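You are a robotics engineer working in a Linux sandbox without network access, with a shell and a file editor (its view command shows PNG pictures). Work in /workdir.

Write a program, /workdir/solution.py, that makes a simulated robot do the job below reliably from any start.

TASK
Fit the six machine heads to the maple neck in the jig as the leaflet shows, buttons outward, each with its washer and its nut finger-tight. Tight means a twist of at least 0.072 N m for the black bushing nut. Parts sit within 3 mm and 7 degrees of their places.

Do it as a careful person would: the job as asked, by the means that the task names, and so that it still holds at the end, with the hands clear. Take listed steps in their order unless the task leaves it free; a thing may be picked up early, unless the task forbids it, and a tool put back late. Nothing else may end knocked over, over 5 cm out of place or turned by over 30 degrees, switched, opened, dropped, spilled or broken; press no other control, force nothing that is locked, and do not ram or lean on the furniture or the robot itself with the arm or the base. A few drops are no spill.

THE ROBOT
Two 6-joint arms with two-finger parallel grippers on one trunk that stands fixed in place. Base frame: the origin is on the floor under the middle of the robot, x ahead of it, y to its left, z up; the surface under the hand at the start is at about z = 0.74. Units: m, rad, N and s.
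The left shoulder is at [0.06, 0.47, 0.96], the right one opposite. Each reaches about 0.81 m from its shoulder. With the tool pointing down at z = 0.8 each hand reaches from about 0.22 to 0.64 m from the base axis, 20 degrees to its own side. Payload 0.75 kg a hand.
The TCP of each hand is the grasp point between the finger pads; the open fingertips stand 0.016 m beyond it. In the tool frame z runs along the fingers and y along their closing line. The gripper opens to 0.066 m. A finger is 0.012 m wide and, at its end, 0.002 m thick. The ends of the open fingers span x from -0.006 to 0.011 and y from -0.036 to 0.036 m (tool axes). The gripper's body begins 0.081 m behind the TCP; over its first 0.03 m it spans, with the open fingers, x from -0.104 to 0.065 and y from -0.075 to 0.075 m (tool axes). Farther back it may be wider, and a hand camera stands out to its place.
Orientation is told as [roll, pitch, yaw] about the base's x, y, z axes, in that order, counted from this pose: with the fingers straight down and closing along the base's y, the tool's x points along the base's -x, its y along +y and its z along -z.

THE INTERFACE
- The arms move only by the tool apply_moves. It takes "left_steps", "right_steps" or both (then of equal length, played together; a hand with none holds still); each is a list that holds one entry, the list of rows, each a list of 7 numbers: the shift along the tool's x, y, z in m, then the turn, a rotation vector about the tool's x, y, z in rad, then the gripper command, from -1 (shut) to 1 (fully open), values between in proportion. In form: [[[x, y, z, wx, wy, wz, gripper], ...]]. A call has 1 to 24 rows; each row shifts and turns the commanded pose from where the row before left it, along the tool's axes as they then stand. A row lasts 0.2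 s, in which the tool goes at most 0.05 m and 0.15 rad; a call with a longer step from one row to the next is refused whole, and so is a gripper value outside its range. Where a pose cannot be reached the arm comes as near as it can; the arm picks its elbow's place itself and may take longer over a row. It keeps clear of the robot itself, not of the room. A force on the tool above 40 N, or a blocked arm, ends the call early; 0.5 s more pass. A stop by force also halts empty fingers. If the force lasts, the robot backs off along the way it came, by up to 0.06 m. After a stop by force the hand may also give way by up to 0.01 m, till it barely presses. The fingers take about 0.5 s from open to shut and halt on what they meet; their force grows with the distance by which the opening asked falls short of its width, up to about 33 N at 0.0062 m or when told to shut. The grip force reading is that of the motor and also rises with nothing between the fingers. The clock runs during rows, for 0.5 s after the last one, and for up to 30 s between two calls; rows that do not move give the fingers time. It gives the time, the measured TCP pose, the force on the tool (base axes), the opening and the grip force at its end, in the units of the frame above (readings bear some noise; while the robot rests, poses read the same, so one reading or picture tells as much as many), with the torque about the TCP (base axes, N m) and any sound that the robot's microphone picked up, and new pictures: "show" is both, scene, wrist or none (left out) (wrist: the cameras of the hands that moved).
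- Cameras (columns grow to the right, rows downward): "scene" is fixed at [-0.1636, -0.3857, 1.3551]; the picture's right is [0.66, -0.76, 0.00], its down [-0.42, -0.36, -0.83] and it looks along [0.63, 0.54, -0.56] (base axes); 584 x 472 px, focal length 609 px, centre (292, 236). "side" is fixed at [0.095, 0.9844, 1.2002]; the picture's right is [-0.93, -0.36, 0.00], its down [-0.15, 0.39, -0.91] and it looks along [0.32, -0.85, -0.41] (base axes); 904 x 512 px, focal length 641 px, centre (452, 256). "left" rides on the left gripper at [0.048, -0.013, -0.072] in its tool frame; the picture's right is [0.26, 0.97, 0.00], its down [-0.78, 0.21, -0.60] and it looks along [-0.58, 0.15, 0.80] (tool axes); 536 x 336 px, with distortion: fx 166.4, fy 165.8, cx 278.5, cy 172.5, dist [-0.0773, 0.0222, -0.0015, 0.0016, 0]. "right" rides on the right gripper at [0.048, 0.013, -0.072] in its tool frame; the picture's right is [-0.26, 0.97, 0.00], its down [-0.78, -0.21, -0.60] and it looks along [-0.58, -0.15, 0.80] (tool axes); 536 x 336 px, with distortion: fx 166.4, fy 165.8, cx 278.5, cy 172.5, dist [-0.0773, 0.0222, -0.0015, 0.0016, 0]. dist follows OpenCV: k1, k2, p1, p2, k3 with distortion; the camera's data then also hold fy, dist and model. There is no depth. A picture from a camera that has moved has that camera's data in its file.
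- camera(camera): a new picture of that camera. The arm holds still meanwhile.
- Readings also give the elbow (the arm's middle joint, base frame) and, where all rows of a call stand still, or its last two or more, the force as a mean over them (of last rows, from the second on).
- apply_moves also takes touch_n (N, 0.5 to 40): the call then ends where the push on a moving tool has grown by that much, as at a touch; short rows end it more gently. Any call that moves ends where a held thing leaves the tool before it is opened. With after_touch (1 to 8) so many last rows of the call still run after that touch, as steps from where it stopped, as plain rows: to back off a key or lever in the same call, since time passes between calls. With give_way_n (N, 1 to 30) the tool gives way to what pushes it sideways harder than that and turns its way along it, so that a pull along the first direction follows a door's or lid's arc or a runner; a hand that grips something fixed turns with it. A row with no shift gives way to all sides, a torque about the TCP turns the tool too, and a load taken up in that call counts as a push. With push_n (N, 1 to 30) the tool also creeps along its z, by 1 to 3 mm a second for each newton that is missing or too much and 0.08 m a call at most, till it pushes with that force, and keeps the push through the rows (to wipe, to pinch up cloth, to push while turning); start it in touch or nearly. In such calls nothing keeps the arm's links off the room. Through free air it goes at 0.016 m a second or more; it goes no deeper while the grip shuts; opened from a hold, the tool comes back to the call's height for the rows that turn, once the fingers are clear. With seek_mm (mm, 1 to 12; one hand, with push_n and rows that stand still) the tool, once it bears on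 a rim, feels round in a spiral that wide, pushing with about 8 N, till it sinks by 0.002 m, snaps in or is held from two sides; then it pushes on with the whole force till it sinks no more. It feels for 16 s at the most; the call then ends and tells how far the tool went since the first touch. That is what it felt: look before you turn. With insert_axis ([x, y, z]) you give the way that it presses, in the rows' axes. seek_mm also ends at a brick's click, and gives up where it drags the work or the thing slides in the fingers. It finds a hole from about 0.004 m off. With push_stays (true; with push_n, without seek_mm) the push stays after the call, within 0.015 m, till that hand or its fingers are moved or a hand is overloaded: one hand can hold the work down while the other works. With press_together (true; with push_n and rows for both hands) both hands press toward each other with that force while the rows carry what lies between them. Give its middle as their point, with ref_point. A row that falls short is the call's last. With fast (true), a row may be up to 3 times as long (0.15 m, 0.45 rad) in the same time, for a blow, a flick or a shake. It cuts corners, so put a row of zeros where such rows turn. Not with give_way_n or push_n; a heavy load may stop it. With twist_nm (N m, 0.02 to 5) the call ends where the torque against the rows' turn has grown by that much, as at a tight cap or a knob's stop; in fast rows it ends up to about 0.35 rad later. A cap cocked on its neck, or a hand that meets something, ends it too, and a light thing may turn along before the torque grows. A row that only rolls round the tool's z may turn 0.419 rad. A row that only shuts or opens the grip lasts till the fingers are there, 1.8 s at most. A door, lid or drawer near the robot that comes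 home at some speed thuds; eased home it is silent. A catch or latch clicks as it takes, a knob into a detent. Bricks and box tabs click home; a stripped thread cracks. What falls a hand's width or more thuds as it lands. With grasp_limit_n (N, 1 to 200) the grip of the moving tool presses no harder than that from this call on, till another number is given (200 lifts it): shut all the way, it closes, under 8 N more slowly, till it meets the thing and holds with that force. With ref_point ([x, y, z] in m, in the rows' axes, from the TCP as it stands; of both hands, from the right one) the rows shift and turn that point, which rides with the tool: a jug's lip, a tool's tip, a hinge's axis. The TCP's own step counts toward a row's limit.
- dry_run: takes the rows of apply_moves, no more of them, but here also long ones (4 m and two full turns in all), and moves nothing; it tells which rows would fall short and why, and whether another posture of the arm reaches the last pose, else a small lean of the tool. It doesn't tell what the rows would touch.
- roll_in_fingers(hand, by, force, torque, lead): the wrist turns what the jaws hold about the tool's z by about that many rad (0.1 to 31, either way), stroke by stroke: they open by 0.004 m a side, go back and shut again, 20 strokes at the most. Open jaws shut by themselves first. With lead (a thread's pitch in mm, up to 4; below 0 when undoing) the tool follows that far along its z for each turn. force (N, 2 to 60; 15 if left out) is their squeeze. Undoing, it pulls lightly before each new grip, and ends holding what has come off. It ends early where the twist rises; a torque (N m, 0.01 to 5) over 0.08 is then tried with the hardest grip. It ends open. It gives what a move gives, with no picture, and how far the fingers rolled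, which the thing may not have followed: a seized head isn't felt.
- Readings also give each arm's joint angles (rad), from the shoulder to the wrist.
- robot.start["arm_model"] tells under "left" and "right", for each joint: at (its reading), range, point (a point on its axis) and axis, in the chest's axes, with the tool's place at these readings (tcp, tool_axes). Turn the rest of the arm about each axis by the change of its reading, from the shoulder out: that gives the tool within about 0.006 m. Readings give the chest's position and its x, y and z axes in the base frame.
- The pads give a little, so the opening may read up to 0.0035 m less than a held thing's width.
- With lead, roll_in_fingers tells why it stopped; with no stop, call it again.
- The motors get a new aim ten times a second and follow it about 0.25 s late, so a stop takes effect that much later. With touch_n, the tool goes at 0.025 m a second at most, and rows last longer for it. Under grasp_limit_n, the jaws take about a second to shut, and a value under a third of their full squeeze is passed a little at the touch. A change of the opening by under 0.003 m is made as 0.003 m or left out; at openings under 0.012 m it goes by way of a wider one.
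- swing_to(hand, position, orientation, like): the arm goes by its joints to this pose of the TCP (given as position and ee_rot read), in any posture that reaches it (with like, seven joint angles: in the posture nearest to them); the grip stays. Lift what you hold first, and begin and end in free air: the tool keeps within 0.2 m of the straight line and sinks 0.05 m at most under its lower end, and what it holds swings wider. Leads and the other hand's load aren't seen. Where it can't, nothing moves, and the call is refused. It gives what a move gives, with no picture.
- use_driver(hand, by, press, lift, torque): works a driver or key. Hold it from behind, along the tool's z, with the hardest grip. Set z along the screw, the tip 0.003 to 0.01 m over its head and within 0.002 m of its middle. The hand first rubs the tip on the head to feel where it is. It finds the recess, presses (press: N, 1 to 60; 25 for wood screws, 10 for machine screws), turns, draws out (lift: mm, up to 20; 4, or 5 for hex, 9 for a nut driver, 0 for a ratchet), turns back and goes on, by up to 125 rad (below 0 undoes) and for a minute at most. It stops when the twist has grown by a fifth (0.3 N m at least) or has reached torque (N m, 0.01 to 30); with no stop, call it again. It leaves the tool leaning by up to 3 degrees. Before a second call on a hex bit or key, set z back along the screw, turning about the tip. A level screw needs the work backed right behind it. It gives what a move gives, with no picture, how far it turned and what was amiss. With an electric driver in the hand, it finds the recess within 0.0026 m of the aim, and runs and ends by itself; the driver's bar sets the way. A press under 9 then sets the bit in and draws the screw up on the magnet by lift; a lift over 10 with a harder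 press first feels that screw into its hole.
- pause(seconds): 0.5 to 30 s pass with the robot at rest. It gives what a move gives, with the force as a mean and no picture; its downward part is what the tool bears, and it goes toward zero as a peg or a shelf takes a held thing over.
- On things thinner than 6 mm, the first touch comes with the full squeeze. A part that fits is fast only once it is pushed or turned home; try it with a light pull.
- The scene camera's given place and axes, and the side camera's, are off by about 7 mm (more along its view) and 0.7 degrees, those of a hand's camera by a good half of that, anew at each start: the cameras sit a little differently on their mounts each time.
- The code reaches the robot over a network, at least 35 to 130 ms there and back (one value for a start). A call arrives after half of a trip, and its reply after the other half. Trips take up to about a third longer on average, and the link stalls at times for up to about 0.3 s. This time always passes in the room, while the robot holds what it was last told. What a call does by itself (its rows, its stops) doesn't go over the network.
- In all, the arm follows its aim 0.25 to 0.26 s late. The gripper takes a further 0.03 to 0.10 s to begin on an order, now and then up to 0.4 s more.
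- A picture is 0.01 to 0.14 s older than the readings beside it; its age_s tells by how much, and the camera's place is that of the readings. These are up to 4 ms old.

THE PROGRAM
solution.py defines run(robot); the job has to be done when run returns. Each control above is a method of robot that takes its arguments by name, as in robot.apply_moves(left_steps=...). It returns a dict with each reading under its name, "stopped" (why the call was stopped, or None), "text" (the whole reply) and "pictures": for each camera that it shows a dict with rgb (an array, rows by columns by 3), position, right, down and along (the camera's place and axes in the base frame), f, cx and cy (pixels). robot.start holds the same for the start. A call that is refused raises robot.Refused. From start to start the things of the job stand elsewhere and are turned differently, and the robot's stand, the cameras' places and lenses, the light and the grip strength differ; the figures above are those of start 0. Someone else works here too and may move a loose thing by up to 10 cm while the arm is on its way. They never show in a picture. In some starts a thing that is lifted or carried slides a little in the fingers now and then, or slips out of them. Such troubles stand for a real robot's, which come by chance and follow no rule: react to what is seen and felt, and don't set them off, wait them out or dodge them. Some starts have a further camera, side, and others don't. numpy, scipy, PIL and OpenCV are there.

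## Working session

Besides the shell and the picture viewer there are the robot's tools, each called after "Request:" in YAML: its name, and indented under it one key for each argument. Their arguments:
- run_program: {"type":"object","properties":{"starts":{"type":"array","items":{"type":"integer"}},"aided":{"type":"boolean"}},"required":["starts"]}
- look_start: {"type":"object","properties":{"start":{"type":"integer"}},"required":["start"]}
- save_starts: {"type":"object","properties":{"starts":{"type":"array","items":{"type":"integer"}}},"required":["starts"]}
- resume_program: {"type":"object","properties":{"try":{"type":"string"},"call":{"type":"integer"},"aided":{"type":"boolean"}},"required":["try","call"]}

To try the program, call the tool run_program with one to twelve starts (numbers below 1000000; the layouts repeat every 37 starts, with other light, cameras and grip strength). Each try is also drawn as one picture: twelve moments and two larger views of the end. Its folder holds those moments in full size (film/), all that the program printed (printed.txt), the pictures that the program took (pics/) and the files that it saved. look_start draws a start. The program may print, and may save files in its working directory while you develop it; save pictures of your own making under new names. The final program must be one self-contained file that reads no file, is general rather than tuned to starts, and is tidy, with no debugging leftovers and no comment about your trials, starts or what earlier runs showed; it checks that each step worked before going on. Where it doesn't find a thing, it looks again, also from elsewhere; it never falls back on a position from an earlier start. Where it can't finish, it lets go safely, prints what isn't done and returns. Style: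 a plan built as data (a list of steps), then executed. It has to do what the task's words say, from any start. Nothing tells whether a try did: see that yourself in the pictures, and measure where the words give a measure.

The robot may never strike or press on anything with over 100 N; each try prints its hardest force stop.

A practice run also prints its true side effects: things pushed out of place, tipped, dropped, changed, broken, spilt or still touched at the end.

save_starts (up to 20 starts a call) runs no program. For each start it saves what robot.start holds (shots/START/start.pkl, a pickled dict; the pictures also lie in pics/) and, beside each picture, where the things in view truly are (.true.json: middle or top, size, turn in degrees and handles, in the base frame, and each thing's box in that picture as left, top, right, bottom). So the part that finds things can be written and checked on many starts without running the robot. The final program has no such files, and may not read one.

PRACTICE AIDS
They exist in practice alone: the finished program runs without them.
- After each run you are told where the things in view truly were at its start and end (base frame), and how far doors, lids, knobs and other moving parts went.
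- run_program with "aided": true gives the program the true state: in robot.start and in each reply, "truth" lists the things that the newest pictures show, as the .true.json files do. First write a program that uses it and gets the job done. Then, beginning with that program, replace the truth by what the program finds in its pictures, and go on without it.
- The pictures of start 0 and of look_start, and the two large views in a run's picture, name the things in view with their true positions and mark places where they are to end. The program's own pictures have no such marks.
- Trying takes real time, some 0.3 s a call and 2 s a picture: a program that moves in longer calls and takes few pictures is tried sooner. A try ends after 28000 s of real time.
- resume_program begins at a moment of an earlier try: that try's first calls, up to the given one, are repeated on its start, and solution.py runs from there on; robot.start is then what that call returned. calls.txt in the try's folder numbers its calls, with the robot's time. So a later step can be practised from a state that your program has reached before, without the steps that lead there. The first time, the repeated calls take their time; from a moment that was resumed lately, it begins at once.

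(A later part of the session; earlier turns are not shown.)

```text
                                                                                                                                                                                                                                                                                                                                                                                                                                                                                                                                                                                                                                                                                                                                                                                                                                                                                                                                                                                                                                                                                                                                                                                                                                                                                                                                                                                                                                                                                                                                                                                                                                                                                                                                                                                                                                                                                                                                                                                                                                                                                .

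start 17: the program ran to its end; ended at 2993 s after 892 calls; force stops 0; side effects: none; picture: runs/027_start17/film.png
truly, at the start (base frame, m): maple guitar neck middle [0.671, 0.176, 0.753], turned -88.0 degrees; black machine head middle [0.462, 0.351, 0.763], turned -17.0 degrees; steel washer middle [0.463, 0.062, 0.741], turned 118.0 degrees; black machine head middle [0.448, 0.24, 0.763], turned 98.0 degrees; steel washer middle [0.438, 0.017, 0.741], turned 89.0 degrees; black machine head middle [0.427, 0.442, 0.763], turned -26.0 degrees; steel washer middle [0.398, 0.019, 0.749], turned 90.0 degrees; black machine head middle [0.408, 0.286, 0.763], turned -82.0 degrees; steel washer middle [0.398, -0.042, 0.749], turned 94.0 degrees; black machine head middle [0.486, 0.144, 0.763], turned 16.0 degrees; steel washer middle [0.398, -0.077, 0.749], turned 90.0 degrees; black machine head middle [0.369, 0.179, 0.763], turned 95.0 degrees; steel washer middle [0.495, -0.165, 0.741], turned 69.0 degrees; black bushing nut middle [0.396, 0.224, 0.743], turned -94.0 degrees; black bushing nut middle [0.435, 0.145, 0.743], turned 17.0 degrees; black bushing nut middle [0.451, -0.027, 0.743], turned 119.0 degrees
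truly, at the end (base frame, m): maple guitar neck middle [0.562, 0.193, 0.778], turned -90.0 degrees; black machine head middle [0.6, -0.003, 0.775], turned -89.0 degrees; steel washer middle [0.583, -0.046, 0.78], turned 109.0 degrees; black machine head middle [0.525, -0.087, 0.775], turned 90.0 degrees; steel washer middle [0.595, -0.016, 0.78], turned 11.0 degrees; black machine head middle [0.6, -0.045, 0.775], turned -90.0 degrees; steel washer middle [0.583, -0.004, 0.78], turned 112.0 degrees; black machine head middle [0.6, -0.087, 0.775], turned -90.0 degrees; steel washer middle [0.54, -0.046, 0.78], turned 114.0 degrees; black machine head middle [0.525, -0.003, 0.775], turned 90.0 degrees; steel washer middle [0.54, -0.087, 0.78], turned 110.0 degrees; black machine head middle [0.524, -0.045, 0.775], turned 90.0 degrees; steel washer middle [0.584, -0.087, 0.78], turned 54.0 degrees; black bushing nut middle [0.396, 0.224, 0.743], turned -94.0 degrees; black bushing nut middle [0.435, 0.145, 0.743], turned 17.0 degrees; black bushing nut middle [0.451, -0.027, 0.743], turned 119.0 degrees
 6 2510
[824] survey [0, 1, 0] []
[836] survey [0, 1, 0] []
[850] survey [0, 1, 0] []
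fit washer 6: no washer is found within reach
[850] == recover 2733
[850] == fit washer 6 2733
[863] survey [0, 1, 0] []
[875] survey [0, 1, 0] []
[888] survey [0, 1, 0] []
fit washer 6: no washer is found within reach
[888] == recover 2954
[888] == stand clear 2954
Not done: fit washer 6, start nut 1, start nut 2, tighten nut 2, start nut 3, start nut 4, start nut 5, start nut 6, tighten nut 6
[892] cpu 748
                                                                                                                                                                                                                                                                                                                                                                                                                                                                                                                                                                                                                                                                                                                                                                                                                                                                                                                                                                                                                                                                                                                                                                                                                                                                                                                                                                                                                                                                                                                                                                                                                                                                                                                                                                                                                                                                                                                                                                                                                                                                    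            .

start 20: the program ran to its end; ended at 2387 s after 1083 calls; force stops 0; side effects: none; picture: runs/027_start20/film.png
truly, at the start (base frame, m): maple guitar neck middle [0.534, 0.248, 0.753], turned -87.0 degrees; black machine head middle [0.262, 0.639, 0.763], turned 104.0 degrees; steel washer middle [0.221, 0.241, 0.741], turned 69.0 degrees; black machine head middle [0.265, 0.484, 0.763], turned 85.0 degrees; steel washer middle [0.305, 0.02, 0.741], turned 101.0 degrees; black machine head middle [0.318, 0.432, 0.763], turned 90.0 degrees; steel washer middle [0.333, 0.072, 0.741], turned 65.0 degrees; black machine head middle [0.279, 0.282, 0.763], turned -75.0 degrees; steel washer middle [0.345, 0.116, 0.741], turned 86.0 degrees; black machine head middle [0.351, 0.59, 0.763], turned 109.0 degrees; steel washer middle [0.282, -0.043, 0.741], turned 81.0 degrees; black machine head middle [0.309, 0.183, 0.763], turned 61.0 degrees; steel washer middle [0.238, -0.095, 0.745], turned 101.0 degrees; black bushing nut middle [0.301, 0.118, 0.743], turned -127.0 degrees; black bushing nut middle [0.344, 0.308, 0.743], turned 51.0 degrees; black bushing nut middle [0.323, 0.233, 0.743], turned 10.0 degrees
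truly, at the end (base frame, m): maple guitar neck middle [0.411, 0.245, 0.778], turned -90.0 degrees; black machine head middle [0.45, 0.004, 0.776], turned -92.0 degrees; steel washer middle [0.391, 0.047, 0.78], turned -176.0 degrees; black machine head middle [0.374, 0.048, 0.776], turned 86.0 degrees; steel washer middle [0.434, 0.005, 0.78], turned -174.0 degrees; black machine head middle [0.374, -0.036, 0.775], turned 89.0 degrees; steel washer middle [0.434, 0.047, 0.78], turned 46.0 degrees; black machine head middle [0.45, 0.047, 0.775], turned -91.0 degrees; steel washer middle [0.39, -0.037, 0.78], turned 55.0 degrees; black machine head middle [0.45, -0.037, 0.775], turned -91.0 degrees; steel washer middle [0.434, -0.037, 0.78], turned 79.0 degrees; black machine head middle [0.374, 0.005, 0.775], turned 90.0 degrees; steel washer middle [0.39, 0.005, 0.78], turned -20.0 degrees; black bushing nut middle [0.434, 0.005, 0.784], turned -150.0 degrees; black bushing nut middle [0.39, 0.047, 0.784], turned 148.0 degrees; black bushing nut middle [0.434, 0.047, 0.79], turned -59.0 degrees
50.0, 0)
tighten nut 6: the nut is not tight on its washer
[1069] == recover 2358
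[1069] == start nut 6 2358
[1069] == tighten nut 6 2358
[1069] strokes 0.8 left 180.0 0 38
[1076]   3.76 35 180 [0.1, 0.5, -0.3] [0.1, 0.5, -0.3] [-1.8, -1.5, -0.2] [13.3] [14.8] 0.21 
[1079]   on post nut [0.2, 0.3, 40.0] -1 0.88 ([-22.3, 46.1, 43.4], 148.0, 0)
[1079]   on post nut [0.6, 1.0, 42.6] 0 0.79 ([-22.3, 46.1, 43.4], 148.0, 0)
[1079] == stand clear 2379
All six machine heads are fitted.
[1083] cpu 166
                                                                                                                                                                                                                                                                                                                                                                                                                                                                                                                                                                                                                                                                                                                                                                                                                                                                                                                                                                                                                                                                                                                                                                                                                                                                                                                                                                                                                                                                                                                                                                                                                                                                                                                                                                                                                                                                                                                                                                                                                                                                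                .

start 22: the program ran to its end; ended at 2319 s after 794 calls; force stops 1, the hardest at 40 N; side effects: none; picture: runs/027_start22/film.png
truly, at the start (base frame, m): maple guitar neck middle [0.622, 0.248, 0.753], turned -91.0 degrees; black machine head middle [0.477, 0.654, 0.763], turned 135.0 degrees; steel washer middle [0.401, 0.173, 0.741], turned 108.0 degrees; black machine head middle [0.38, 0.444, 0.763], turned -78.0 degrees; steel washer middle [0.437, 0.196, 0.741], turned 90.0 degrees; black machine head middle [0.36, 0.378, 0.763], turned -148.0 degrees; steel washer middle [0.364, 0.132, 0.741], turned 91.0 degrees; black machine head middle [0.402, 0.509, 0.763], turned -99.0 degrees; steel washer middle [0.387, -0.042, 0.741], turned 63.0 degrees; black machine head middle [0.385, 0.321, 0.763], turned -89.0 degrees; steel washer middle [0.418, -0.104, 0.741], turned 94.0 degrees; black machine head middle [0.428, 0.255, 0.763], turned -88.0 degrees; steel washer middle [0.326, -0.119, 0.741], turned 70.0 degrees; black bushing nut middle [0.32, 0.529, 0.743], turned 74.0 degrees; black bushing nut middle [0.354, 0.252, 0.743], turned 1.0 degrees; black bushing nut middle [0.337, 0.21, 0.743], turned 29.0 degrees
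truly, at the end (base frame, m): maple guitar neck middle [0.513, 0.243, 0.778], turned -90.0 degrees; black machine head middle [0.475, 0.047, 0.775], turned 90.0 degrees; steel washer middle [0.491, -0.038, 0.785], turned 158.0 degrees; black machine head middle [0.475, 0.005, 0.775], turned 90.0 degrees; steel washer middle [0.545, -0.006, 0.78], turned 67.0 degrees; black machine head middle [0.549, 0.005, 0.775], turned -90.0 degrees; steel washer middle [0.49, 0.005, 0.78], turned 67.0 degrees; black machine head middle [0.549, -0.037, 0.775], turned -90.0 degrees; steel washer middle [0.534, -0.037, 0.78], turned 64.0 degrees; black machine head middle [0.475, -0.037, 0.775], turned 89.0 degrees; steel washer middle [0.534, 0.005, 0.781], turned 109.0 degrees; black machine head middle [0.55, 0.047, 0.775], turned -89.0 degrees; steel washer middle [0.534, 0.047, 0.78], turned 113.0 degrees; black bushing nut middle [0.32, 0.529, 0.743], turned 74.0 degrees; black bushing nut middle [0.354, 0.252, 0.743], turned 1.0 degrees; black bushing nut middle [0.337, 0.21, 0.743], turned 29.0 degrees
('sher', [-39.0, 8.6, 20.3], np.float64(0.79), 'leans')]
fit washer 6: no washer is found within reach
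[762] == recover 2135
[762] == fit washer 6 2135
[776] survey [0, 1, 0] []
[789] survey [0, 0, 0] [('sher', [-38.8, 7.0, 20.1], np.float64(0.86), 'leans')]
fit washer 6: no washer is found within reach
[789] == recover 2280
[789] == stand clear 2280
Not done: fit washer 6, start nut 1, start nut 2, tighten nut 2, start nut 3, start nut 4, start nut 5, start nut 6, tighten nut 6
[794] cpu 537
                                                                                                                                                                                                                                                                                                                                                                                                                                                                                                                                                                                                                                                                                                                                                                                                                                                                                                                                                                                                                                                                                                                                                                                                                                                                                                                                                                                                                                                                                                                                                                                                                                                                                                                                                                                                                                                                                                                                                                                                                                                                                .

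start 23: the program ran to its end; ended at 1171 s after 450 calls; force stops 6, the hardest at 40 N; side effects: none; picture: runs/027_start23/film.png
truly, at the start (base frame, m): maple guitar neck middle [0.689, 0.128, 0.753], turned -89.0 degrees; black machine head middle [0.461, 0.344, 0.763], turned 12.0 degrees; steel washer middle [0.408, 0.163, 0.741], turned 83.0 degrees; black machine head middle [0.441, 0.546, 0.763], turned -73.0 degrees; steel washer middle [0.48, -0.066, 0.741], turned 79.0 degrees; black machine head middle [0.394, 0.387, 0.763], turned 117.0 degrees; steel washer middle [0.414, 0.046, 0.741], turned 93.0 degrees; black machine head middle [0.451, 0.261, 0.763], turned -23.0 degrees; steel washer middle [0.467, -0.131, 0.741], turned 66.0 degrees; black machine head middle [0.363, 0.325, 0.763], turned 140.0 degrees; steel washer middle [0.491, -0.172, 0.741], turned 109.0 degrees; black machine head middle [0.449, 0.18, 0.763], turned -169.0 degrees; steel washer middle [0.467, -0.221, 0.741], turned 72.0 degrees; black bushing nut middle [0.457, 0.1, 0.743], turned 77.0 degrees; black bushing nut middle [0.448, -0.183, 0.743], turned 1.0 degrees; black bushing nut middle [0.454, 0.011, 0.743], turned 128.0 degrees
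truly, at the end (base frame, m): maple guitar neck middle [0.555, 0.144, 0.778], turned -88.0 degrees; black machine head middle [0.524, -0.053, 0.775], turned 89.0 degrees; steel washer middle [0.408, 0.163, 0.741], turned 83.0 degrees; black machine head middle [0.599, -0.095, 0.775], turned -90.0 degrees; steel washer middle [0.48, -0.066, 0.741], turned 79.0 degrees; black machine head middle [0.524, -0.095, 0.775], turned 90.0 degrees; steel washer middle [0.414, 0.046, 0.741], turned 93.0 degrees; black machine head middle [0.599, -0.053, 0.775], turned -91.0 degrees; steel washer middle [0.467, -0.131, 0.741], turned 66.0 degrees; black machine head middle [0.525, -0.137, 0.775], turned 90.0 degrees; steel washer middle [0.491, -0.172, 0.741], turned 109.0 degrees; black machine head middle [0.6, -0.137, 0.775], turned -90.0 degrees; steel washer middle [0.467, -0.221, 0.741], turned 72.0 degrees; black bushing nut middle [0.457, 0.1, 0.743], turned 77.0 degrees; black bushing nut middle [0.448, -0.183, 0.743], turned 1.0 degrees; black bushing nut middle [0.454, 0.011, 0.743], turned 128.0 degrees
ine head does not sit in its pocket
[445] == recover 1158
[445] == stand clear 1158
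Not done: seat machine head 1, seat machine head 2, seat machine head 3, seat machine head 4, seat machine head 5, seat machine head 6, lay the heel on its rest, lower the neck over the posts, align the neck, fit washer 1, fit washer 2, fit washer 3, fit washer 4, fit washer 5, fit washer 6, start nut 1, start nut 2, tighten nut 2, start nut 3, start nut 4, start nut 5, start nut 6, tighten nut 6
[450] cpu 105
                                                                                                                                                                                                                                                                                                                                                                                                                                                                                                                                                                                                                                                                                                                                                                                                                                                                                                                                                                                                                                                                                                                                                                                                                                                                                                                                                                                                                                                                                                                                                                                                                                                                                                                                                                                                                                                                                                                                                                                                                                                                  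              .

start 25: the program ran to its end; ended at 3379 s after 997 calls; force stops 0; side effects: none; picture: runs/027_start25/film.png
truly, at the start (base frame, m): maple guitar neck middle [0.684, 0.216, 0.753], turned -91.0 degrees; black machine head middle [0.38, 0.325, 0.763], turned -18.0 degrees; steel washer middle [0.469, 0.055, 0.741], turned 58.0 degrees; black machine head middle [0.394, 0.44, 0.763], turned 89.0 degrees; steel washer middle [0.452, 0.16, 0.741], turned 117.0 degrees; black machine head middle [0.45, 0.574, 0.763], turned 159.0 degrees; steel washer middle [0.412, 0.067, 0.741], turned 90.0 degrees; black machine head middle [0.449, 0.478, 0.763], turned 3.0 degrees; steel washer middle [0.369, 0.091, 0.741], turned 90.0 degrees; black machine head middle [0.446, 0.308, 0.763], turned -77.0 degrees; steel washer middle [0.479, -0.008, 0.741], turned 110.0 degrees; black machine head middle [0.412, 0.393, 0.763], turned -87.0 degrees; steel washer middle [0.383, -0.067, 0.741], turned 81.0 degrees; black bushing nut middle [0.447, -0.098, 0.743], turned 16.0 degrees; black bushing nut middle [0.499, 0.267, 0.743], turned 96.0 degrees; black bushing nut middle [0.486, -0.135, 0.743], turned -38.0 degrees
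truly, at the end (base frame, m): maple guitar neck middle [0.562, 0.244, 0.778], turned -90.0 degrees; black machine head middle [0.6, 0.005, 0.775], turned -90.0 degrees; steel washer middle [0.585, -0.037, 0.78], turned 58.0 degrees; black machine head middle [0.525, 0.005, 0.775], turned 90.0 degrees; steel washer middle [0.541, 0.005, 0.78], turned 158.0 degrees; black machine head middle [0.525, -0.037, 0.775], turned 90.0 degrees; steel washer middle [0.584, 0.047, 0.785], turned 28.0 degrees; black machine head middle [0.6, 0.047, 0.775], turned -90.0 degrees; steel washer middle [0.584, 0.004, 0.78], turned 23.0 degrees; black machine head middle [0.6, -0.037, 0.775], turned -90.0 degrees; steel washer middle [0.597, -0.007, 0.78], turned 31.0 degrees; black machine head middle [0.524, 0.046, 0.775], turned 92.0 degrees; steel washer middle [0.54, -0.037, 0.78], turned -70.0 degrees; black bushing nut middle [0.447, -0.098, 0.743], turned 16.0 degrees; black bushing nut middle [0.499, 0.267, 0.743], turned 96.0 degrees; black bushing nut middle [0.486, -0.135, 0.743], turned -38.0 degrees
] []
[953] survey [0, 0, 0] [('sher', [41.3, 357.4, 16.1], np.float64(1.0), 'leans')]
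fit washer 6: no washer is found within reach
[953] == recover 3113
[953] == fit washer 6 3113
[966] survey [0, 1, 1] []
[979] survey [0, 1, 1] []
[993] survey [0, 1, 0] []
fit washer 6: no washer is found within reach
[993] == recover 3341
[993] == stand clear 3341
Not done: fit washer 6, start nut 1, start nut 2, tighten nut 2, start nut 3, start nut 4, start nut 5, start nut 6, tighten nut 6
[997] cpu 815
                                                                                                                                                                                                                                                                                                                                                                                                                                                                                                                                                                                                                                                                                                                                                                                                                                                                                                                                                                                                                                                                                                                                                                                                                                                                                                                                                                                                                                                                                                                                                                                                                                                                                                                                                                                                                                                                                                                                                                                                                                                                    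            .

start 27: the program ran to its end; ended at 3151 s after 944 calls; force stops 0; side effects: none; picture: runs/027_start27/film.png
truly, at the start (base frame, m): maple guitar neck middle [0.693, 0.229, 0.753], turned -89.0 degrees; black machine head middle [0.38, 0.521, 0.763], turned 103.0 degrees; steel washer middle [0.435, 0.196, 0.741], turned 62.0 degrees; black machine head middle [0.435, 0.625, 0.763], turned 11.0 degrees; steel washer middle [0.438, 0.043, 0.741], turned 81.0 degrees; black machine head middle [0.466, 0.516, 0.763], turned 49.0 degrees; steel washer middle [0.398, 0.063, 0.749], turned 89.0 degrees; black machine head middle [0.457, 0.371, 0.763], turned 129.0 degrees; steel washer middle [0.44, -0.05, 0.741], turned 64.0 degrees; black machine head middle [0.47, 0.443, 0.763], turned -138.0 degrees; steel washer middle [0.481, 0.05, 0.741], turned 93.0 degrees; black machine head middle [0.428, 0.254, 0.763], turned -97.0 degrees; steel washer middle [0.427, -0.1, 0.741], turned 55.0 degrees; black bushing nut middle [0.458, -0.141, 0.743], turned -163.0 degrees; black bushing nut middle [0.491, 0.192, 0.743], turned 1.0 degrees; black bushing nut middle [0.452, 0.155, 0.743], turned 120.0 degrees
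truly, at the end (base frame, m): maple guitar neck middle [0.562, 0.243, 0.778], turned -90.0 degrees; black machine head middle [0.524, 0.047, 0.775], turned 89.0 degrees; steel washer middle [0.584, 0.047, 0.78], turned -19.0 degrees; black machine head middle [0.6, -0.038, 0.775], turned -91.0 degrees; steel washer middle [0.584, -0.038, 0.78], turned 65.0 degrees; black machine head middle [0.6, 0.047, 0.775], turned -90.0 degrees; steel washer middle [0.54, -0.038, 0.78], turned 113.0 degrees; black machine head middle [0.525, -0.037, 0.775], turned 90.0 degrees; steel washer middle [0.541, 0.004, 0.781], turned 54.0 degrees; black machine head middle [0.6, 0.005, 0.775], turned -89.0 degrees; steel washer middle [0.541, 0.004, 0.78], turned 54.0 degrees; black machine head middle [0.525, 0.005, 0.775], turned 89.0 degrees; steel washer middle [0.584, 0.004, 0.78], turned -17.0 degrees; black bushing nut middle [0.458, -0.141, 0.743], turned -163.0 degrees; black bushing nut middle [0.491, 0.192, 0.743], turned 1.0 degrees; black bushing nut middle [0.452, 0.155, 0.743], turned 120.0 degrees
1], np.float64(1.0), 'leans')]
fit washer 6: no washer is found within reach
[900] == recover 2887
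[900] == fit washer 6 2887
[913] survey [0, 1, 0] []
[926] survey [0, 1, 0] []
[940] survey [0, 0, 0] [('sher', [41.5, 342.0, 15.8], np.float64(1.0), 'leans')]
fit washer 6: no washer is found within reach
[940] == recover 3113
[940] == stand clear 3113
Not done: fit washer 6, start nut 1, start nut 2, tighten nut 2, start nut 3, start nut 4, start nut 5, start nut 6, tighten nut 6
[944] cpu 847
                                                                                                                                                                                                                                                                                                                                                                                                                                                                                                                                                                                                                                                                                                                                                                                                                                                                                                                                                                                                                                                                                                                                                                                                                                                                                                                                                                                                                                                                                                                                                                                                                                                                                                                                                                                                                                                                                                                                                                                                                                                                                .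

start 31: the program ran to its end; ended at 2340 s after 1248 calls; force stops 0; side effects: none; picture: runs/027_start31/film.png
truly, at the start (base frame, m): maple guitar neck middle [0.626, 0.265, 0.753], turned -88.0 degrees; black machine head middle [0.428, 0.364, 0.763], turned 18.0 degrees; steel washer middle [0.326, 0.237, 0.741], turned 109.0 degrees; black machine head middle [0.342, 0.474, 0.763], turned -113.0 degrees; steel washer middle [0.371, 0.243, 0.741], turned 125.0 degrees; black machine head middle [0.407, 0.646, 0.763], turned 125.0 degrees; steel washer middle [0.41, 0.094, 0.741], turned 93.0 degrees; black machine head middle [0.411, 0.161, 0.763], turned 127.0 degrees; steel washer middle [0.393, 0.046, 0.741], turned 79.0 degrees; black machine head middle [0.352, 0.377, 0.763], turned 141.0 degrees; steel washer middle [0.462, -0.093, 0.741], turned 79.0 degrees; black machine head middle [0.397, 0.467, 0.763], turned 1.0 degrees; steel washer middle [0.325, -0.117, 0.741], turned 120.0 degrees; black bushing nut middle [0.427, -0.148, 0.743], turned 143.0 degrees; black bushing nut middle [0.427, 0.01, 0.743], turned -164.0 degrees; black bushing nut middle [0.398, 0.31, 0.743], turned -130.0 degrees
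truly, at the end (base frame, m): maple guitar neck middle [0.51, 0.243, 0.778], turned -89.0 degrees; black machine head middle [0.474, 0.048, 0.776], turned 86.0 degrees; steel washer middle [0.489, 0.047, 0.78], turned -147.0 degrees; black machine head middle [0.55, -0.037, 0.775], turned -90.0 degrees; steel washer middle [0.49, 0.004, 0.78], turned -163.0 degrees; black machine head middle [0.475, 0.005, 0.775], turned 90.0 degrees; steel washer middle [0.533, 0.047, 0.78], turned 85.0 degrees; black machine head middle [0.55, 0.005, 0.776], turned -90.0 degrees; steel washer middle [0.535, -0.037, 0.78], turned 56.0 degrees; black machine head middle [0.475, -0.037, 0.775], turned 90.0 degrees; black machine head middle [0.55, 0.047, 0.775], turned -90.0 degrees; steel washer middle [0.491, -0.038, 0.78], turned 55.0 degrees; black bushing nut middle [0.491, -0.037, 0.79], turned 93.0 degrees; black bushing nut middle [0.534, 0.047, 0.79], turned 137.0 degrees; black bushing nut middle [0.49, 0.047, 0.784], turned -155.0 degrees; black bushing nut middle [0.535, -0.037, 0.79], turned -72.0 degrees
held thing left the tool; the commanded pose is now the measured one
[1234]   5.35 0 120 [-0.5, 0.2, -0.7] [-0.5, 0.2, -0.7] [-1.6, -0.8, -2.1] [15.3] [15.0] 0.1 
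[1240]   5.68 0 37 [-1.7, -1.1, -2.9] [-0.9, -0.5, -0.6] [1.9, -0.4, -0.7] [14.6] [13.4, 14.3] 0.25 
[1243]   on post nut [-0.4, 0.7, 38.9] -4 0.54 ([-29.7, 54.8, 45.3], -155.0, 0)
[1243]   on post nut [0.2, 0.4, 44.3] 49 0.49 ([-29.7, 54.8, 45.3], -155.0, 0)
[1243] == stand clear 2330
All six machine heads are fitted.
[1248] cpu 67
                                                                                                                                                                                                                                                                                                                                                                                                                                                                                                                                                                                                                                                                                                                                                                                                                                                                                                                                                                                                                                                                                                                                                                                                                                                                                                                                                                                                                                                                                                                                                                                                                                                                                                                                                                                                                                                                                                                                                                                                                                                                                .
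```

```bash
cd /workdir; for s in 3 4 7 11 12 17 20 22 23 25 27 31; do echo "--- $s"; grep -v '^\[' runs/027_start$s/printed.txt | grep -v '^ *\.$' | cut -c1-150 | uniq -c | head -24; done
```

```text
--- 3
      1 seat machine head 2: the machine head has slid in the fingers
      1 seat machine head 2: the machine head does not sit well in the fingers
      1 seat machine head 2: a machine head does not sit in its pocket
      8 seat machine head 4: no machine head is found within reach
      1 Not done: seat machine head 4, seat machine head 5, seat machine head 6, lay the heel on its rest, lower the neck over the posts, align the neck, fit 
--- 4
      1 All six machine heads are fitted.
--- 7
      8 seat machine head 1: no machine head is found within reach
      1 Not done: seat machine head 1, seat machine head 2, seat machine head 3, seat machine head 4, seat machine head 5, seat machine head 6, lay the heel o
--- 11
      1 fit washer 1: the washer is not where it was
      1 fit washer 5: the right arm was stopped on its way: stopped in row 18 (right hand): the held thing left the tool; the commanded pose is now the measur
      1 start nut 4: the thread does not take the nut
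      1 start nut 4: the nut is not where it was
      1 start nut 4: the thread does not take the nut
      1 start nut 4: the nut is not where it was
      1 start nut 4: no nut is found within reach
      1 start nut 4: the fingers missed the nut
      1 start nut 4: no nut is found within reach
      1 start nut 4: the fingers missed the nut
      1 Not done: start nut 4, start nut 5, start nut 6, tighten nut 6
--- 12
      1 seat machine head 5: the fingers missed the machine head
      1 seat machine head 6: no machine head is found within reach
      1 seat machine head 6: the machine head has slid in the fingers
      2 lay the heel on its rest: the neck did not follow
      1 fit washer 6: the washer slipped out of the fingers
      1 All six machine heads are fitted.
--- 17
      1 fit washer 1: the fingers missed the washer
      1 fit washer 1: the washer is not where it was
      1 fit washer 3: the washer does not lie on the headstock
      8 fit washer 6: no washer is found within reach
      1 Not done: fit washer 6, start nut 1, start nut 2, tighten nut 2, start nut 3, start nut 4, start nut 5, start nut 6, tighten nut 6
--- 20
      1 fit washer 5: the fingers missed the washer
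      1 fit washer 5: the washer slipped out of the fingers
      1 fit washer 6: the left arm was stopped on its way: stopped in row 1 (left hand): the held thing left the tool; the commanded pose is now the measured 
      2 fit washer 6: the washer slipped out of the fingers
      2 tighten nut 6: the nut is not tight on its washer
      1 All six machine heads are fitted.
--- 22
      1 seat machine head 3: the left arm was stopped on its way: stopped in row 1 (left hand): the force on the tool passed its limit at 40 N (the readings a
      1 fit washer 2: the washer does not lie on the headstock
      1 fit washer 2: the fingers missed the washer
      8 fit washer 6: no washer is found within reach
      1 Not done: fit washer 6, start nut 1, start nut 2, tighten nut 2, start nut 3, start nut 4, start nut 5, start nut 6, tighten nut 6
--- 23
      1 lower the neck over the posts: the left hand does not reach [0.  0.2 0. ]
      8 seat machine head 1: a machine head does not sit in its pocket
      1 Not done: seat machine head 1, seat machine head 2, seat machine head 3, seat machine head 4, seat machine head 5, seat machine head 6, lay the heel o
--- 25
      1 fit washer 2: the washer does not lie on the headstock
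      3 fit washer 2: the fingers missed the washer
      1 fit washer 2: the washer slipped out of the fingers
      8 fit washer 6: no washer is found within reach
      1 Not done: fit washer 6, start nut 1, start nut 2, tighten nut 2, start nut 3, start nut 4, start nut 5, start nut 6, tighten nut 6
--- 27
      3 fit washer 2: the fingers missed the washer
      1 fit washer 3: the fingers missed the washer
      1 fit washer 5: the washer does not lie on the headstock
      8 fit washer 6: no washer is found within reach
      1 Not done: fit washer 6, start nut 1, start nut 2, tighten nut 2, start nut 3, start nut 4, start nut 5, start nut 6, tighten nut 6
--- 31
      1 fit washer 4: the fingers missed the washer
      1 start nut 5: the thread does not take the nut
      1 tighten nut 6: the nut is not tight on its washer
      1 All six machine heads are fitted.
```

```bash
cd /workdir; sed 's/np.float64//g' runs/027_start3/printed.txt | grep -v touch | head -120 | cut -c1-230
```

```text
[0] == find the jig 0
[2] == calibrate the arms on the jig 4
[27] == find the parts 100
[38] neck 0.85 [110.8, 75.8, 0.1, -3.9, -4.6, -6.6] 0.93
[38] survey [0, 0, 0] [('sher', [-164.4, -68.4, 7.2], (1.0), ''), ('sher', [-164.6, 139.1, 8.1], (1.0), '')]
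[38] == make room round the jig 146
[38] == seat machine head 1 146
[38] carry machine head 1.0 left 18 218 97 [-96.5, 186.3, 1.5] [22.0, 42.0, 12.0]
[41]   hover [-0.6, 0.8, -0.0] 0.84 0.82 ([-99.6, 168.7, 23.2], 173.0, 0)
[46]   gripped 7.8 [5.1, -0.7, 15.5]
[47]   in hand [0.6, 0.0, 0.2] [ 1.  0. -0.] 0.92 7.8 [-96.1, 187.2, 15.3] ([-98.6, 168.7, 37.2], 173.0, 1)
[50]   at seat [21.6, 42.4, 12.0] 0.83 [-0.0, -0.1, 0.2] 7.8 ([32.0, 36.4, 61.2], -89.0, 2)
[61]     [0.3, -1.1, 7.2, -0.8, 0.0, -0.5] [-0.5 -0.8 -0.5] ([34.0, 35.3, 42.2], -90.0, 1)
[62]     [0.6, -0.4, 4.4, -0.4, -0.2, -0.0] [-0.1 -4.2 -1.6] ([34.0, 36.3, 39.2], -90.0, 1)
[63]     [-0.1, -0.4, 1.2, -0.0, -0.4, -0.0] [-0.1 -3.1 -1.5] ([34.0, 36.3, 36.2], -90.0, 1)
[64]     [-0.6, 0.7, 1.4, 0.2, -0.2, -0.0] [ 0.6 -1.8  0.4] ([33.0, 37.3, 36.2], -90.0, 1)
[68]     [-0.1, -0.4, 6.6, -0.2, -0.4, 1.5] [ 0.3 -0.1  0.2] ([34.0, 36.3, 41.2], -89.0, 1)
[69]     [1.3, -1.0, 4.8, -0.2, -0.5, 1.3] [ 0.1 -4.3 -0.1] ([35.0, 35.3, 39.2], -89.0, 2)
[70]     [1.0, -0.8, 1.3, -0.0, -0.2, 1.3] [ 0.4 -3.1 -2.1] ([34.0, 36.3, 36.2], -90.0, 2)
[71]     [0.8, -0.6, 1.4, 0.1, -0.2, 1.4] [ 0.3 -2.2 -0.4] ([34.0, 36.3, 36.2], -90.0, 3)
[76]     [-0.3, 0.2, 5.8, -0.3, 0.3, -1.6] [-0.4 -0.8  0.7] ([34.0, 36.3, 40.2], -93.0, 2)
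[77]     [0.7, -0.3, 1.3, -0.1, 0.1, -1.4] [-0.1 -4.   0.1] ([34.0, 35.3, 36.2], -92.0, 2)
[85] == seat machine head 2 259
[85] carry machine head 1.9 left 24 45 -115 [-81.1, 346.3, -0.3] [22.0, 0.0, 12.0]
[90]   hover [-0.9, 0.7, -0.0] 0.83 0.9 ([-85.2, 358.5, 23.2], 25.0, 0)
[95]   gripped 7.8 [8.6, 0.8, 15.0]
[96]   in hand [-0.5, 0.1, -0.3] [0. 0. 1.] 0.83 7.8 [-81.4, 347.2, 14.0] ([-85.2, 358.5, 37.2], 25.0, 0)
[99]   at seat [22.1, 0.1, 12.1] 0.17 [0.2, -0.5, 0.1] 7.8 ([36.3, -3.7, 62.2], -84.0, 1)
seat machine head 2: the machine head has slid in the fingers
[99] == recover 291
[101]   in hand [2.0, -0.0, 4.6] [-1. -0. -4.] 0.79 7.8 [-100.4, -44.1, 25.3] ([-93.3, -36.4, 47.2], -53.0, 1)
[106] == seat machine head 2 304
[106] carry machine head 0.5 right 12 60 -31 [-98.0, -45.3, 0.0] [22.0, 0.0, 12.0]
[111]   hover [-0.5, 0.5, -0.0] 0.92 0.95 ([-90.3, -39.5, 23.2], -57.0, 0)
[116]   gripped 7.8 [4.7, 0.0, 16.0]
[117]   in hand [-0.1, 0.1, 0.1] [1. 0. 1.] 0.58 7.8 [-99.3, -46.1, 13.2] ([-91.4, -40.4, 37.2], -58.0, 0)
seat machine head 2: the machine head does not sit well in the fingers
[117] == recover 326
[119]   in hand [-1.0, 0.2, 2.4] [ 2. -0.  1.] 0.82 7.8 [-100.9, -42.3, 29.6] ([-93.3, -38.4, 55.2], -59.0, 0)
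[124] == seat machine head 2 337
[124] carry machine head 0.4 right 12 60 -32 [-99.2, -44.7, -0.0] [22.0, 0.0, 12.0]
[126]   hover [-2.1, -1.4, -0.0] 0.93 0.92 ([-92.4, -41.4, 23.2], -57.0, 0)
[131]   gripped 7.8 [5.3, 1.4, 17.5]
[132]   in hand [-1.8, 0.1, 4.2] [2. 0. 1.] 0.71 7.8 [-98.2, -44.1, 14.1] ([-91.4, -40.4, 42.2], -57.0, 0)
[134]   at seat [21.7, -0.3, 11.8] 0.76 [0.0, 0.3, 0.0] 7.8 ([33.3, -6.7, 71.2], -89.0, 1)
[144]     [0.3, 0.1, 5.6, 0.1, -0.2, 0.1] [-0.2 -0.5 -0.6] ([30.3, -5.6, 45.2], -88.0, 2)
[145]     [0.1, 1.6, 0.8, 0.3, -0.2, 0.0] [-0.1 -3.2 -0.3] ([30.3, -3.6, 40.2], -88.0, 2)
[153]   shows machine head [22.0, 0.0] 0.53 ([34.3, -4.7, 35.2], -92.0, 10)
[153]   amiss ('machine head', 1) [-2.2, -0.4, 2.6, -65.9, 182.8, -26.1] 0.93
seat machine head 2: a machine head does not sit in its pocket
[153] == recover 388
[160] == seat machine head 2 408
[160] carry machine head 4.0 right 12 15 47 [19.8, -0.4, 14.6] [-100.0, -45.0, 0.0]
[162]   hover [-0.3, -0.6, -0.0] 0.96 0.95 ([34.3, -4.7, 35.2], -92.0, 10)
[167]   gripped 7.8 [8.3, 0.8, 14.7]
[170]   in hand [-1.6, 0.2, 2.6] [ 1. -1.  0.] 0.77 7.8 [-102.2, -42.4, 25.5] ([-96.3, -36.4, 50.2], -44.0, 2)
[175] carry machine head 0.5 right 12 52 -45 [-98.0, -44.6, -0.0] [22.0, 0.0, 12.0]
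[177]   hover [-1.1, -1.8, -0.0] 0.93 0.97 ([-92.3, -38.4, 23.2], -44.0, 0)
[182]   gripped 7.8 [4.7, 0.5, 15.7]
[183]   in hand [-1.2, 0.1, 0.3] [2. 1. 2.] 0.9 7.8 [-99.1, -45.9, 13.1] ([-93.3, -37.4, 37.2], -45.0, 0)
[185]   at seat [22.2, -0.4, 11.8] 0.94 [0.0, 0.2, 0.1] 7.8 ([32.3, -5.6, 64.2], -89.0, 2)
[190]     [0.0, 0.4, 7.3, 0.3, -0.0, -0.0] [ 0.2 -1.5 -0.5] ([32.3, -4.6, 43.2], -89.0, 3)
[191]     [1.2, 0.0, 0.2, 0.2, -0.1, -0.1] [-0.8 -2.9 -1.9] ([33.3, -4.7, 36.2], -90.0, 2)
[199] == seat machine head 3 483
[199] carry machine head 0.3 left 6 248 71 [-158.7, 299.9, -0.1] [-22.0, 42.0, 12.0]
[202]   hover [-0.8, -0.5, 0.0] 0.91 0.98 ([-162.0, 313.9, 23.2], 19.0, 0)
[207]   gripped 7.8 [1.6, -0.6, 16.0]
[208]   in hand [-0.3, -0.0, 0.3] [-1. -1. -0.] 0.73 7.8 [-158.3, 299.3, 14.9] ([-161.0, 314.9, 38.2], 20.0, 0)
[211]   at seat [-22.2, 41.6, 11.6] 0.61 [0.0, 0.2, 0.1] 7.8 ([-40.0, 35.7, 69.2], 90.0, 1)
[222]     [0.6, -0.9, 5.7, 0.2, 0.1, -0.1] [ 0.2 -1.3  0.4] ([-41.9, 39.7, 42.2], 90.0, 1)
[223]     [-0.4, 0.7, 0.3, 0.1, -0.1, 0.2] [-0.6 -1.6 -0.4] ([-41.0, 37.7, 36.2], 91.0, 2)
[231]   shows machine head [-22.0, 42.0] 0.82 ([-42.0, 37.7, 35.2], 91.0, 0)
[231] == seat machine head 4 543
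[231] carry machine head 3.2 left 0 7 -55 [-104.8, 582.2, -0.8] [-130.0, 30.0, 0.0]
[235]   hover [-0.5, 0.1, 0.0] 0.91 0.96 ([-110.1, 588.0, 23.2], 55.0, 0)
[240]   gripped 7.8 [1.3, -0.2, 15.7]
[241]   in hand [0.6, -0.0, 0.1] [1. 1. 0.] 0.97 7.8 [-103.9, 582.8, 14.5] ([-108.1, 589.0, 39.2], 55.0, 0)
[244]   in hand [-2.6, 0.0, 0.2] [ 0. -2. -3.] 0.34 7.8 [-128.7, 27.2, 30.9] ([-134.9, 44.4, 44.2], 0.0, 13)
[259] looked round [-130.0, 30.0, 0.0] [1, 0, 0] [('nut', [-94.3, 96.2, 0.8], (1.0), ''), ('nut', [-100.5, 60.6, 0.9], (1.0), ''), ('nut', [-84.2, 9.3, 0.9], (1.0), ''), ('sher', [-164.5, 139.1, 7.1], (1.0), ''), ('sher', [-164.3,
[259] carry machine head 3.3 left 0 300 18 [-96.0, 468.6, -0.6] [-130.0, 30.0, 0.0]
[261]   hover [-0.8, -0.3, -0.0] 0.9 0.94 ([-88.6, 450.6, 23.2], -167.0, 0)
[266]   gripped 7.8 [0.3, -0.5, 14.7]
[267]   in hand [0.2, 0.0, 0.0] [ 0.  1. -0.] 1.0 7.8 [-96.2, 468.6, 13.0] ([-87.6, 450.6, 37.2], -167.0, 0)
[270]   in hand [-4.3, 0.0, -0.1] [-0.  0. -0.] 0.48 7.8 [-126.1, 26.0, 34.1] ([-142.9, 41.5, 24.2], 3.0, 36)
[283] looked round [-130.0, 30.0, 0.0] [2, 0, 0] [('nut', [-94.4, 96.5, 0.7], (1.0), ''), ('nut', [-84.3, 9.4, 0.7], (1.0), ''), ('sher', [-164.9, 139.2, 7.7], (1.0), ''), ('sher', [-164.2, -68.2, 7.9], (1.0), ''), ('sher', [-194.
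[283] carry machine head 3.7 left 0 352 -123 [-192.5, 482.4, -1.4] [-130.0, 30.0, 0.0]
[285]   hover [1.6, -0.6, -0.0] 0.89 0.89 ([-178.8, 495.2, 23.2], -26.0, 0)
[290]   gripped 7.8 [0.4, 0.2, 14.7]
[291]   in hand [1.0, 0.1, -0.6] [-0.  1.  1.] 0.88 7.8 [-191.4, 481.7, 13.4] ([-178.8, 495.2, 37.2], -27.0, 0)
[294]   in hand [6.3, -0.0, -0.1] [-1.  0.  4.] 0.42 7.8 [-129.4, 33.1, 31.5] ([-127.4, 14.2, 54.2], -146.0, 1)
[306] looked round [-130.0, 30.0, 0.0] [3, 0, 0] [('nut', [-94.4, 96.5, 0.4], (1.0), ''), ('nut', [-84.4, 9.4, 0.4], (1.0), ''), ('sher', [-164.7, 139.4, 7.2], (1.0), ''), ('sher', [-164.4, -68.6, 7.5], (1.0), ''), ('sher', [-194.
[317] survey [3, 0, 1] [('sher', [-164.7, 138.9, 7.7], (1.0), ''), ('sher', [-164.4, -68.3, 7.2], (1.0), ''), ('nut', [-100.0, 60.6, 0.1], (0.78), '')]
[329] survey [3, 0, 1] [('sher', [-164.7, 139.0, 8.3], (1.0), ''), ('sher', [-164.5, -68.4, 7.3], (1.0), '')]
[341] survey [3, 0, 1] [('sher', [-164.7, 139.1, 8.1], (1.0), ''), ('sher', [-164.2, -68.3, 7.8], (1.0), '')]
seat machine head 4: no machine head is found within reach
[341] == recover 940
[341] == seat machine head 4 940
[352] survey [3, 0, 2] [('sher', [-164.6, -68.3, 7.4], (1.0), ''), ('sher', [-164.8, 139.0, 7.8], (1.0), '')]
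[363] survey [3, 0, 1] [('sher', [-164.6, -68.4, 7.3], (1.0), ''), ('sher', [-164.6, 139.1, 7.9], (1.0), '')]
[375] survey [3, 0, 1] [('sher', [-164.8, 139.1, 8.0], (1.0), ''), ('sher', [-164.4, -68.3, 7.5], (1.0), '')]
seat machine head 4: no machine head is found within reach
[375] == recover 1154
[375] == seat machine head 4 1154
[386] survey [3, 0, 1] [('sher', [-164.8, 139.0, 7.5], (1.0), ''), ('sher', [-164.4, -68.4, 7.1], (1.0), ''), ('nut', [-100.2, 61.0, 0.2], (0.84), '')]
[398] survey [3, 0, 1] [('sher', [-164.6, 139.2, 8.2], (1.0), ''), ('sher', [-164.5, -68.5, 7.2], (1.0), '')]
[410] survey [3, 0, 1] [('sher', [-164.7, 139.0, 7.1], (1.0), ''), ('sher', [-164.3, -68.5, 7.6], (1.0), '')]
seat machine head 4: no machine head is found within reach
[410] == recover 1368
[410] == seat machine head 4 1368
[421] survey [3, 0, 1] [('sher', [-164.6, 139.2, 7.9], (1.0), ''), ('sher', [-164.4, -68.4, 7.6], (1.0), '')]
[433] survey [3, 0, 1] [('sher', [-164.5, 139.2, 7.9], (1.0), ''), ('sher', [-164.5, -68.5, 7.4], (1.0), '')]
[445] survey [3, 0, 1] [('sher', [-164.6, 139.2, 8.1], (1.0), ''), ('sher', [-164.3, -68.4, 7.1], (1.0), '')]
seat machine head 4: no machine head is found within reach
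[445] == recover 1582
[445] == seat machine head 4 1582
[456] survey [3, 0, 1] [('sher', [-164.7, 139.2, 7.5], (1.0), ''), ('sher', [-164.6, -68.7, 7.6], (1.0), ''), ('nut', [-100.4, 60.6, -0.0], (0.89), '')]
[468] survey [3, 0, 1] [('sher', [-164.5, 139.3, 7.5], (1.0), ''), ('sher', [-164.6, -68.7, 7.6], (1.0), '')]
[480] survey [3, 0, 1] [('sher', [-164.7, 139.3, 7.6], (1.0), ''), ('sher', [-164.5, -68.6, 7.9], (1.0), '')]
seat machine head 4: no machine head is found within reach
[480] == recover 1798
```

```bash
cd /workdir; cat pv.py ov.py mont.py; sed 's/np.float64//g' runs/027_start3/printed.txt | awk '/^\[24[0-9]\]|^\[25[0-9]\]/' | cut -c1-200; python3 pv.py 3 0.9 027s3:96,99,101,241,244,247,250,252,256
```

```text
import sys,pickle,numpy as np,cv2
from mont import mont
def read_log(path):
    out=[]
    with open(path+'/log.pkl','rb') as f:
        while True:
            try: out.append(pickle.load(f))
            except EOFError: return out
# usage: pv.py cols scale run:n,n,n run:n
cols,scale=int(sys.argv[1]),float(sys.argv[2]);ims=[]
for a in sys.argv[3:]:
    r,ns=a.split(':');L=read_log('runs/'+r.replace('s','_start'))
    for n in ns.split(','):
        n=int(n)
        while not L[n][2].get('pictures'):n-=1
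        for k,p in L[n][2]['pictures'].items():
            im=np.ascontiguousarray(p['rgb']).astype(np.uint8).copy();cv2.putText(im,f'{r}:{n} {k}',(3,14),0,.45,(255,0,0),1);ims.append(im)
mont(ims,'v/a.png',cols,scale)
# overlay helper: from ov import *; V,L=load('026s6','state67')
from lib import *
from mont import mont
def load(r,state=None):
    import glob
    p='runs/'+r.replace('s','_start')
    st=p+'/'+state+'.pkl' if state else sorted(glob.glob(p+'/state*.pkl'),key=lambda f:int(f.split('state')[-1][:-4]))[-1]
    return run_views(p,st)
def at(V,n):
    while n not in V:n-=1
    return V[n]
def lab(im,t):
    im=np.ascontiguousarray(im);cv2.putText(im,str(t),(3,14),0,.5,(255,0,0),1);return im
import sys
from PIL import Image, ImageDraw
def mont(files,out,cols=2,scale=1.5,crop=None):
    ims=[]
    for f in files:
        im=Image.open(f).convert('RGB') if isinstance(f,str) else Image.fromarray(f)
        if crop: im=im.crop(crop)
        im=im.resize((int(im.width*scale),int(im.height*scale)),Image.BICUBIC)
        if isinstance(f,str): ImageDraw.Draw(im).text((3,3),f.split('/')[-1],fill=(255,0,0))
        ims.append(im)
    w=max(i.width for i in ims);h=max(i.height for i in ims)
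    W=Image.new('RGB',(w*cols,h*((len(ims)+cols-1)//cols)))
    for j,im in enumerate(ims): W.paste(im,((j%cols)*w,(j//cols)*h))
    W.save(out)
if __name__=='__main__':
    crop=eval(sys.argv[3]); mont(sys.argv[4:],'v/a.png',int(sys.argv[1]),float(sys.argv[2]),crop)
[240]   gripped 7.8 [1.3, -0.2, 15.7]
[241]   in hand [0.6, -0.0, 0.1] [1. 1. 0.] 0.97 7.8 [-103.9, 582.8, 14.5] ([-108.1, 589.0, 39.2], 55.0, 0)
[244]   in hand [-2.6, 0.0, 0.2] [ 0. -2. -3.] 0.34 7.8 [-128.7, 27.2, 30.9] ([-134.9, 44.4, 44.2], 0.0, 13)
[246]   touch [0.8, -0.2, 17.5] [-0.1 -0.5  0. ]
[247]   touch [0.4, -0.7, 15.8] [ 0.1 -2.8 -0.2]
[248]   touch [0.6, -1.4, 15.7] [ 0.2 -3.5 -1. ]
[249]   touch [0.1, -2.8, 14.9] [ 0.2 -6.1 -3.1]
[250]   touch [-0.0, -2.6, 15.0] [ 0.4 -3.9 -1.5]
[259] looked round [-130.0, 30.0, 0.0] [1, 0, 0] [('nut', [-94.3, 96.2, 0.8], (1.0), ''), ('nut', [-100.5, 60.6, 0.9], (1.0), ''), ('nut', [-84.2, 9.3, 0.9], (1.0), ''), ('sher', [-164.5, 139.1, 7.1],
[259] carry machine head 3.3 left 0 300 18 [-96.0, 468.6, -0.6] [-130.0, 30.0, 0.0]
```

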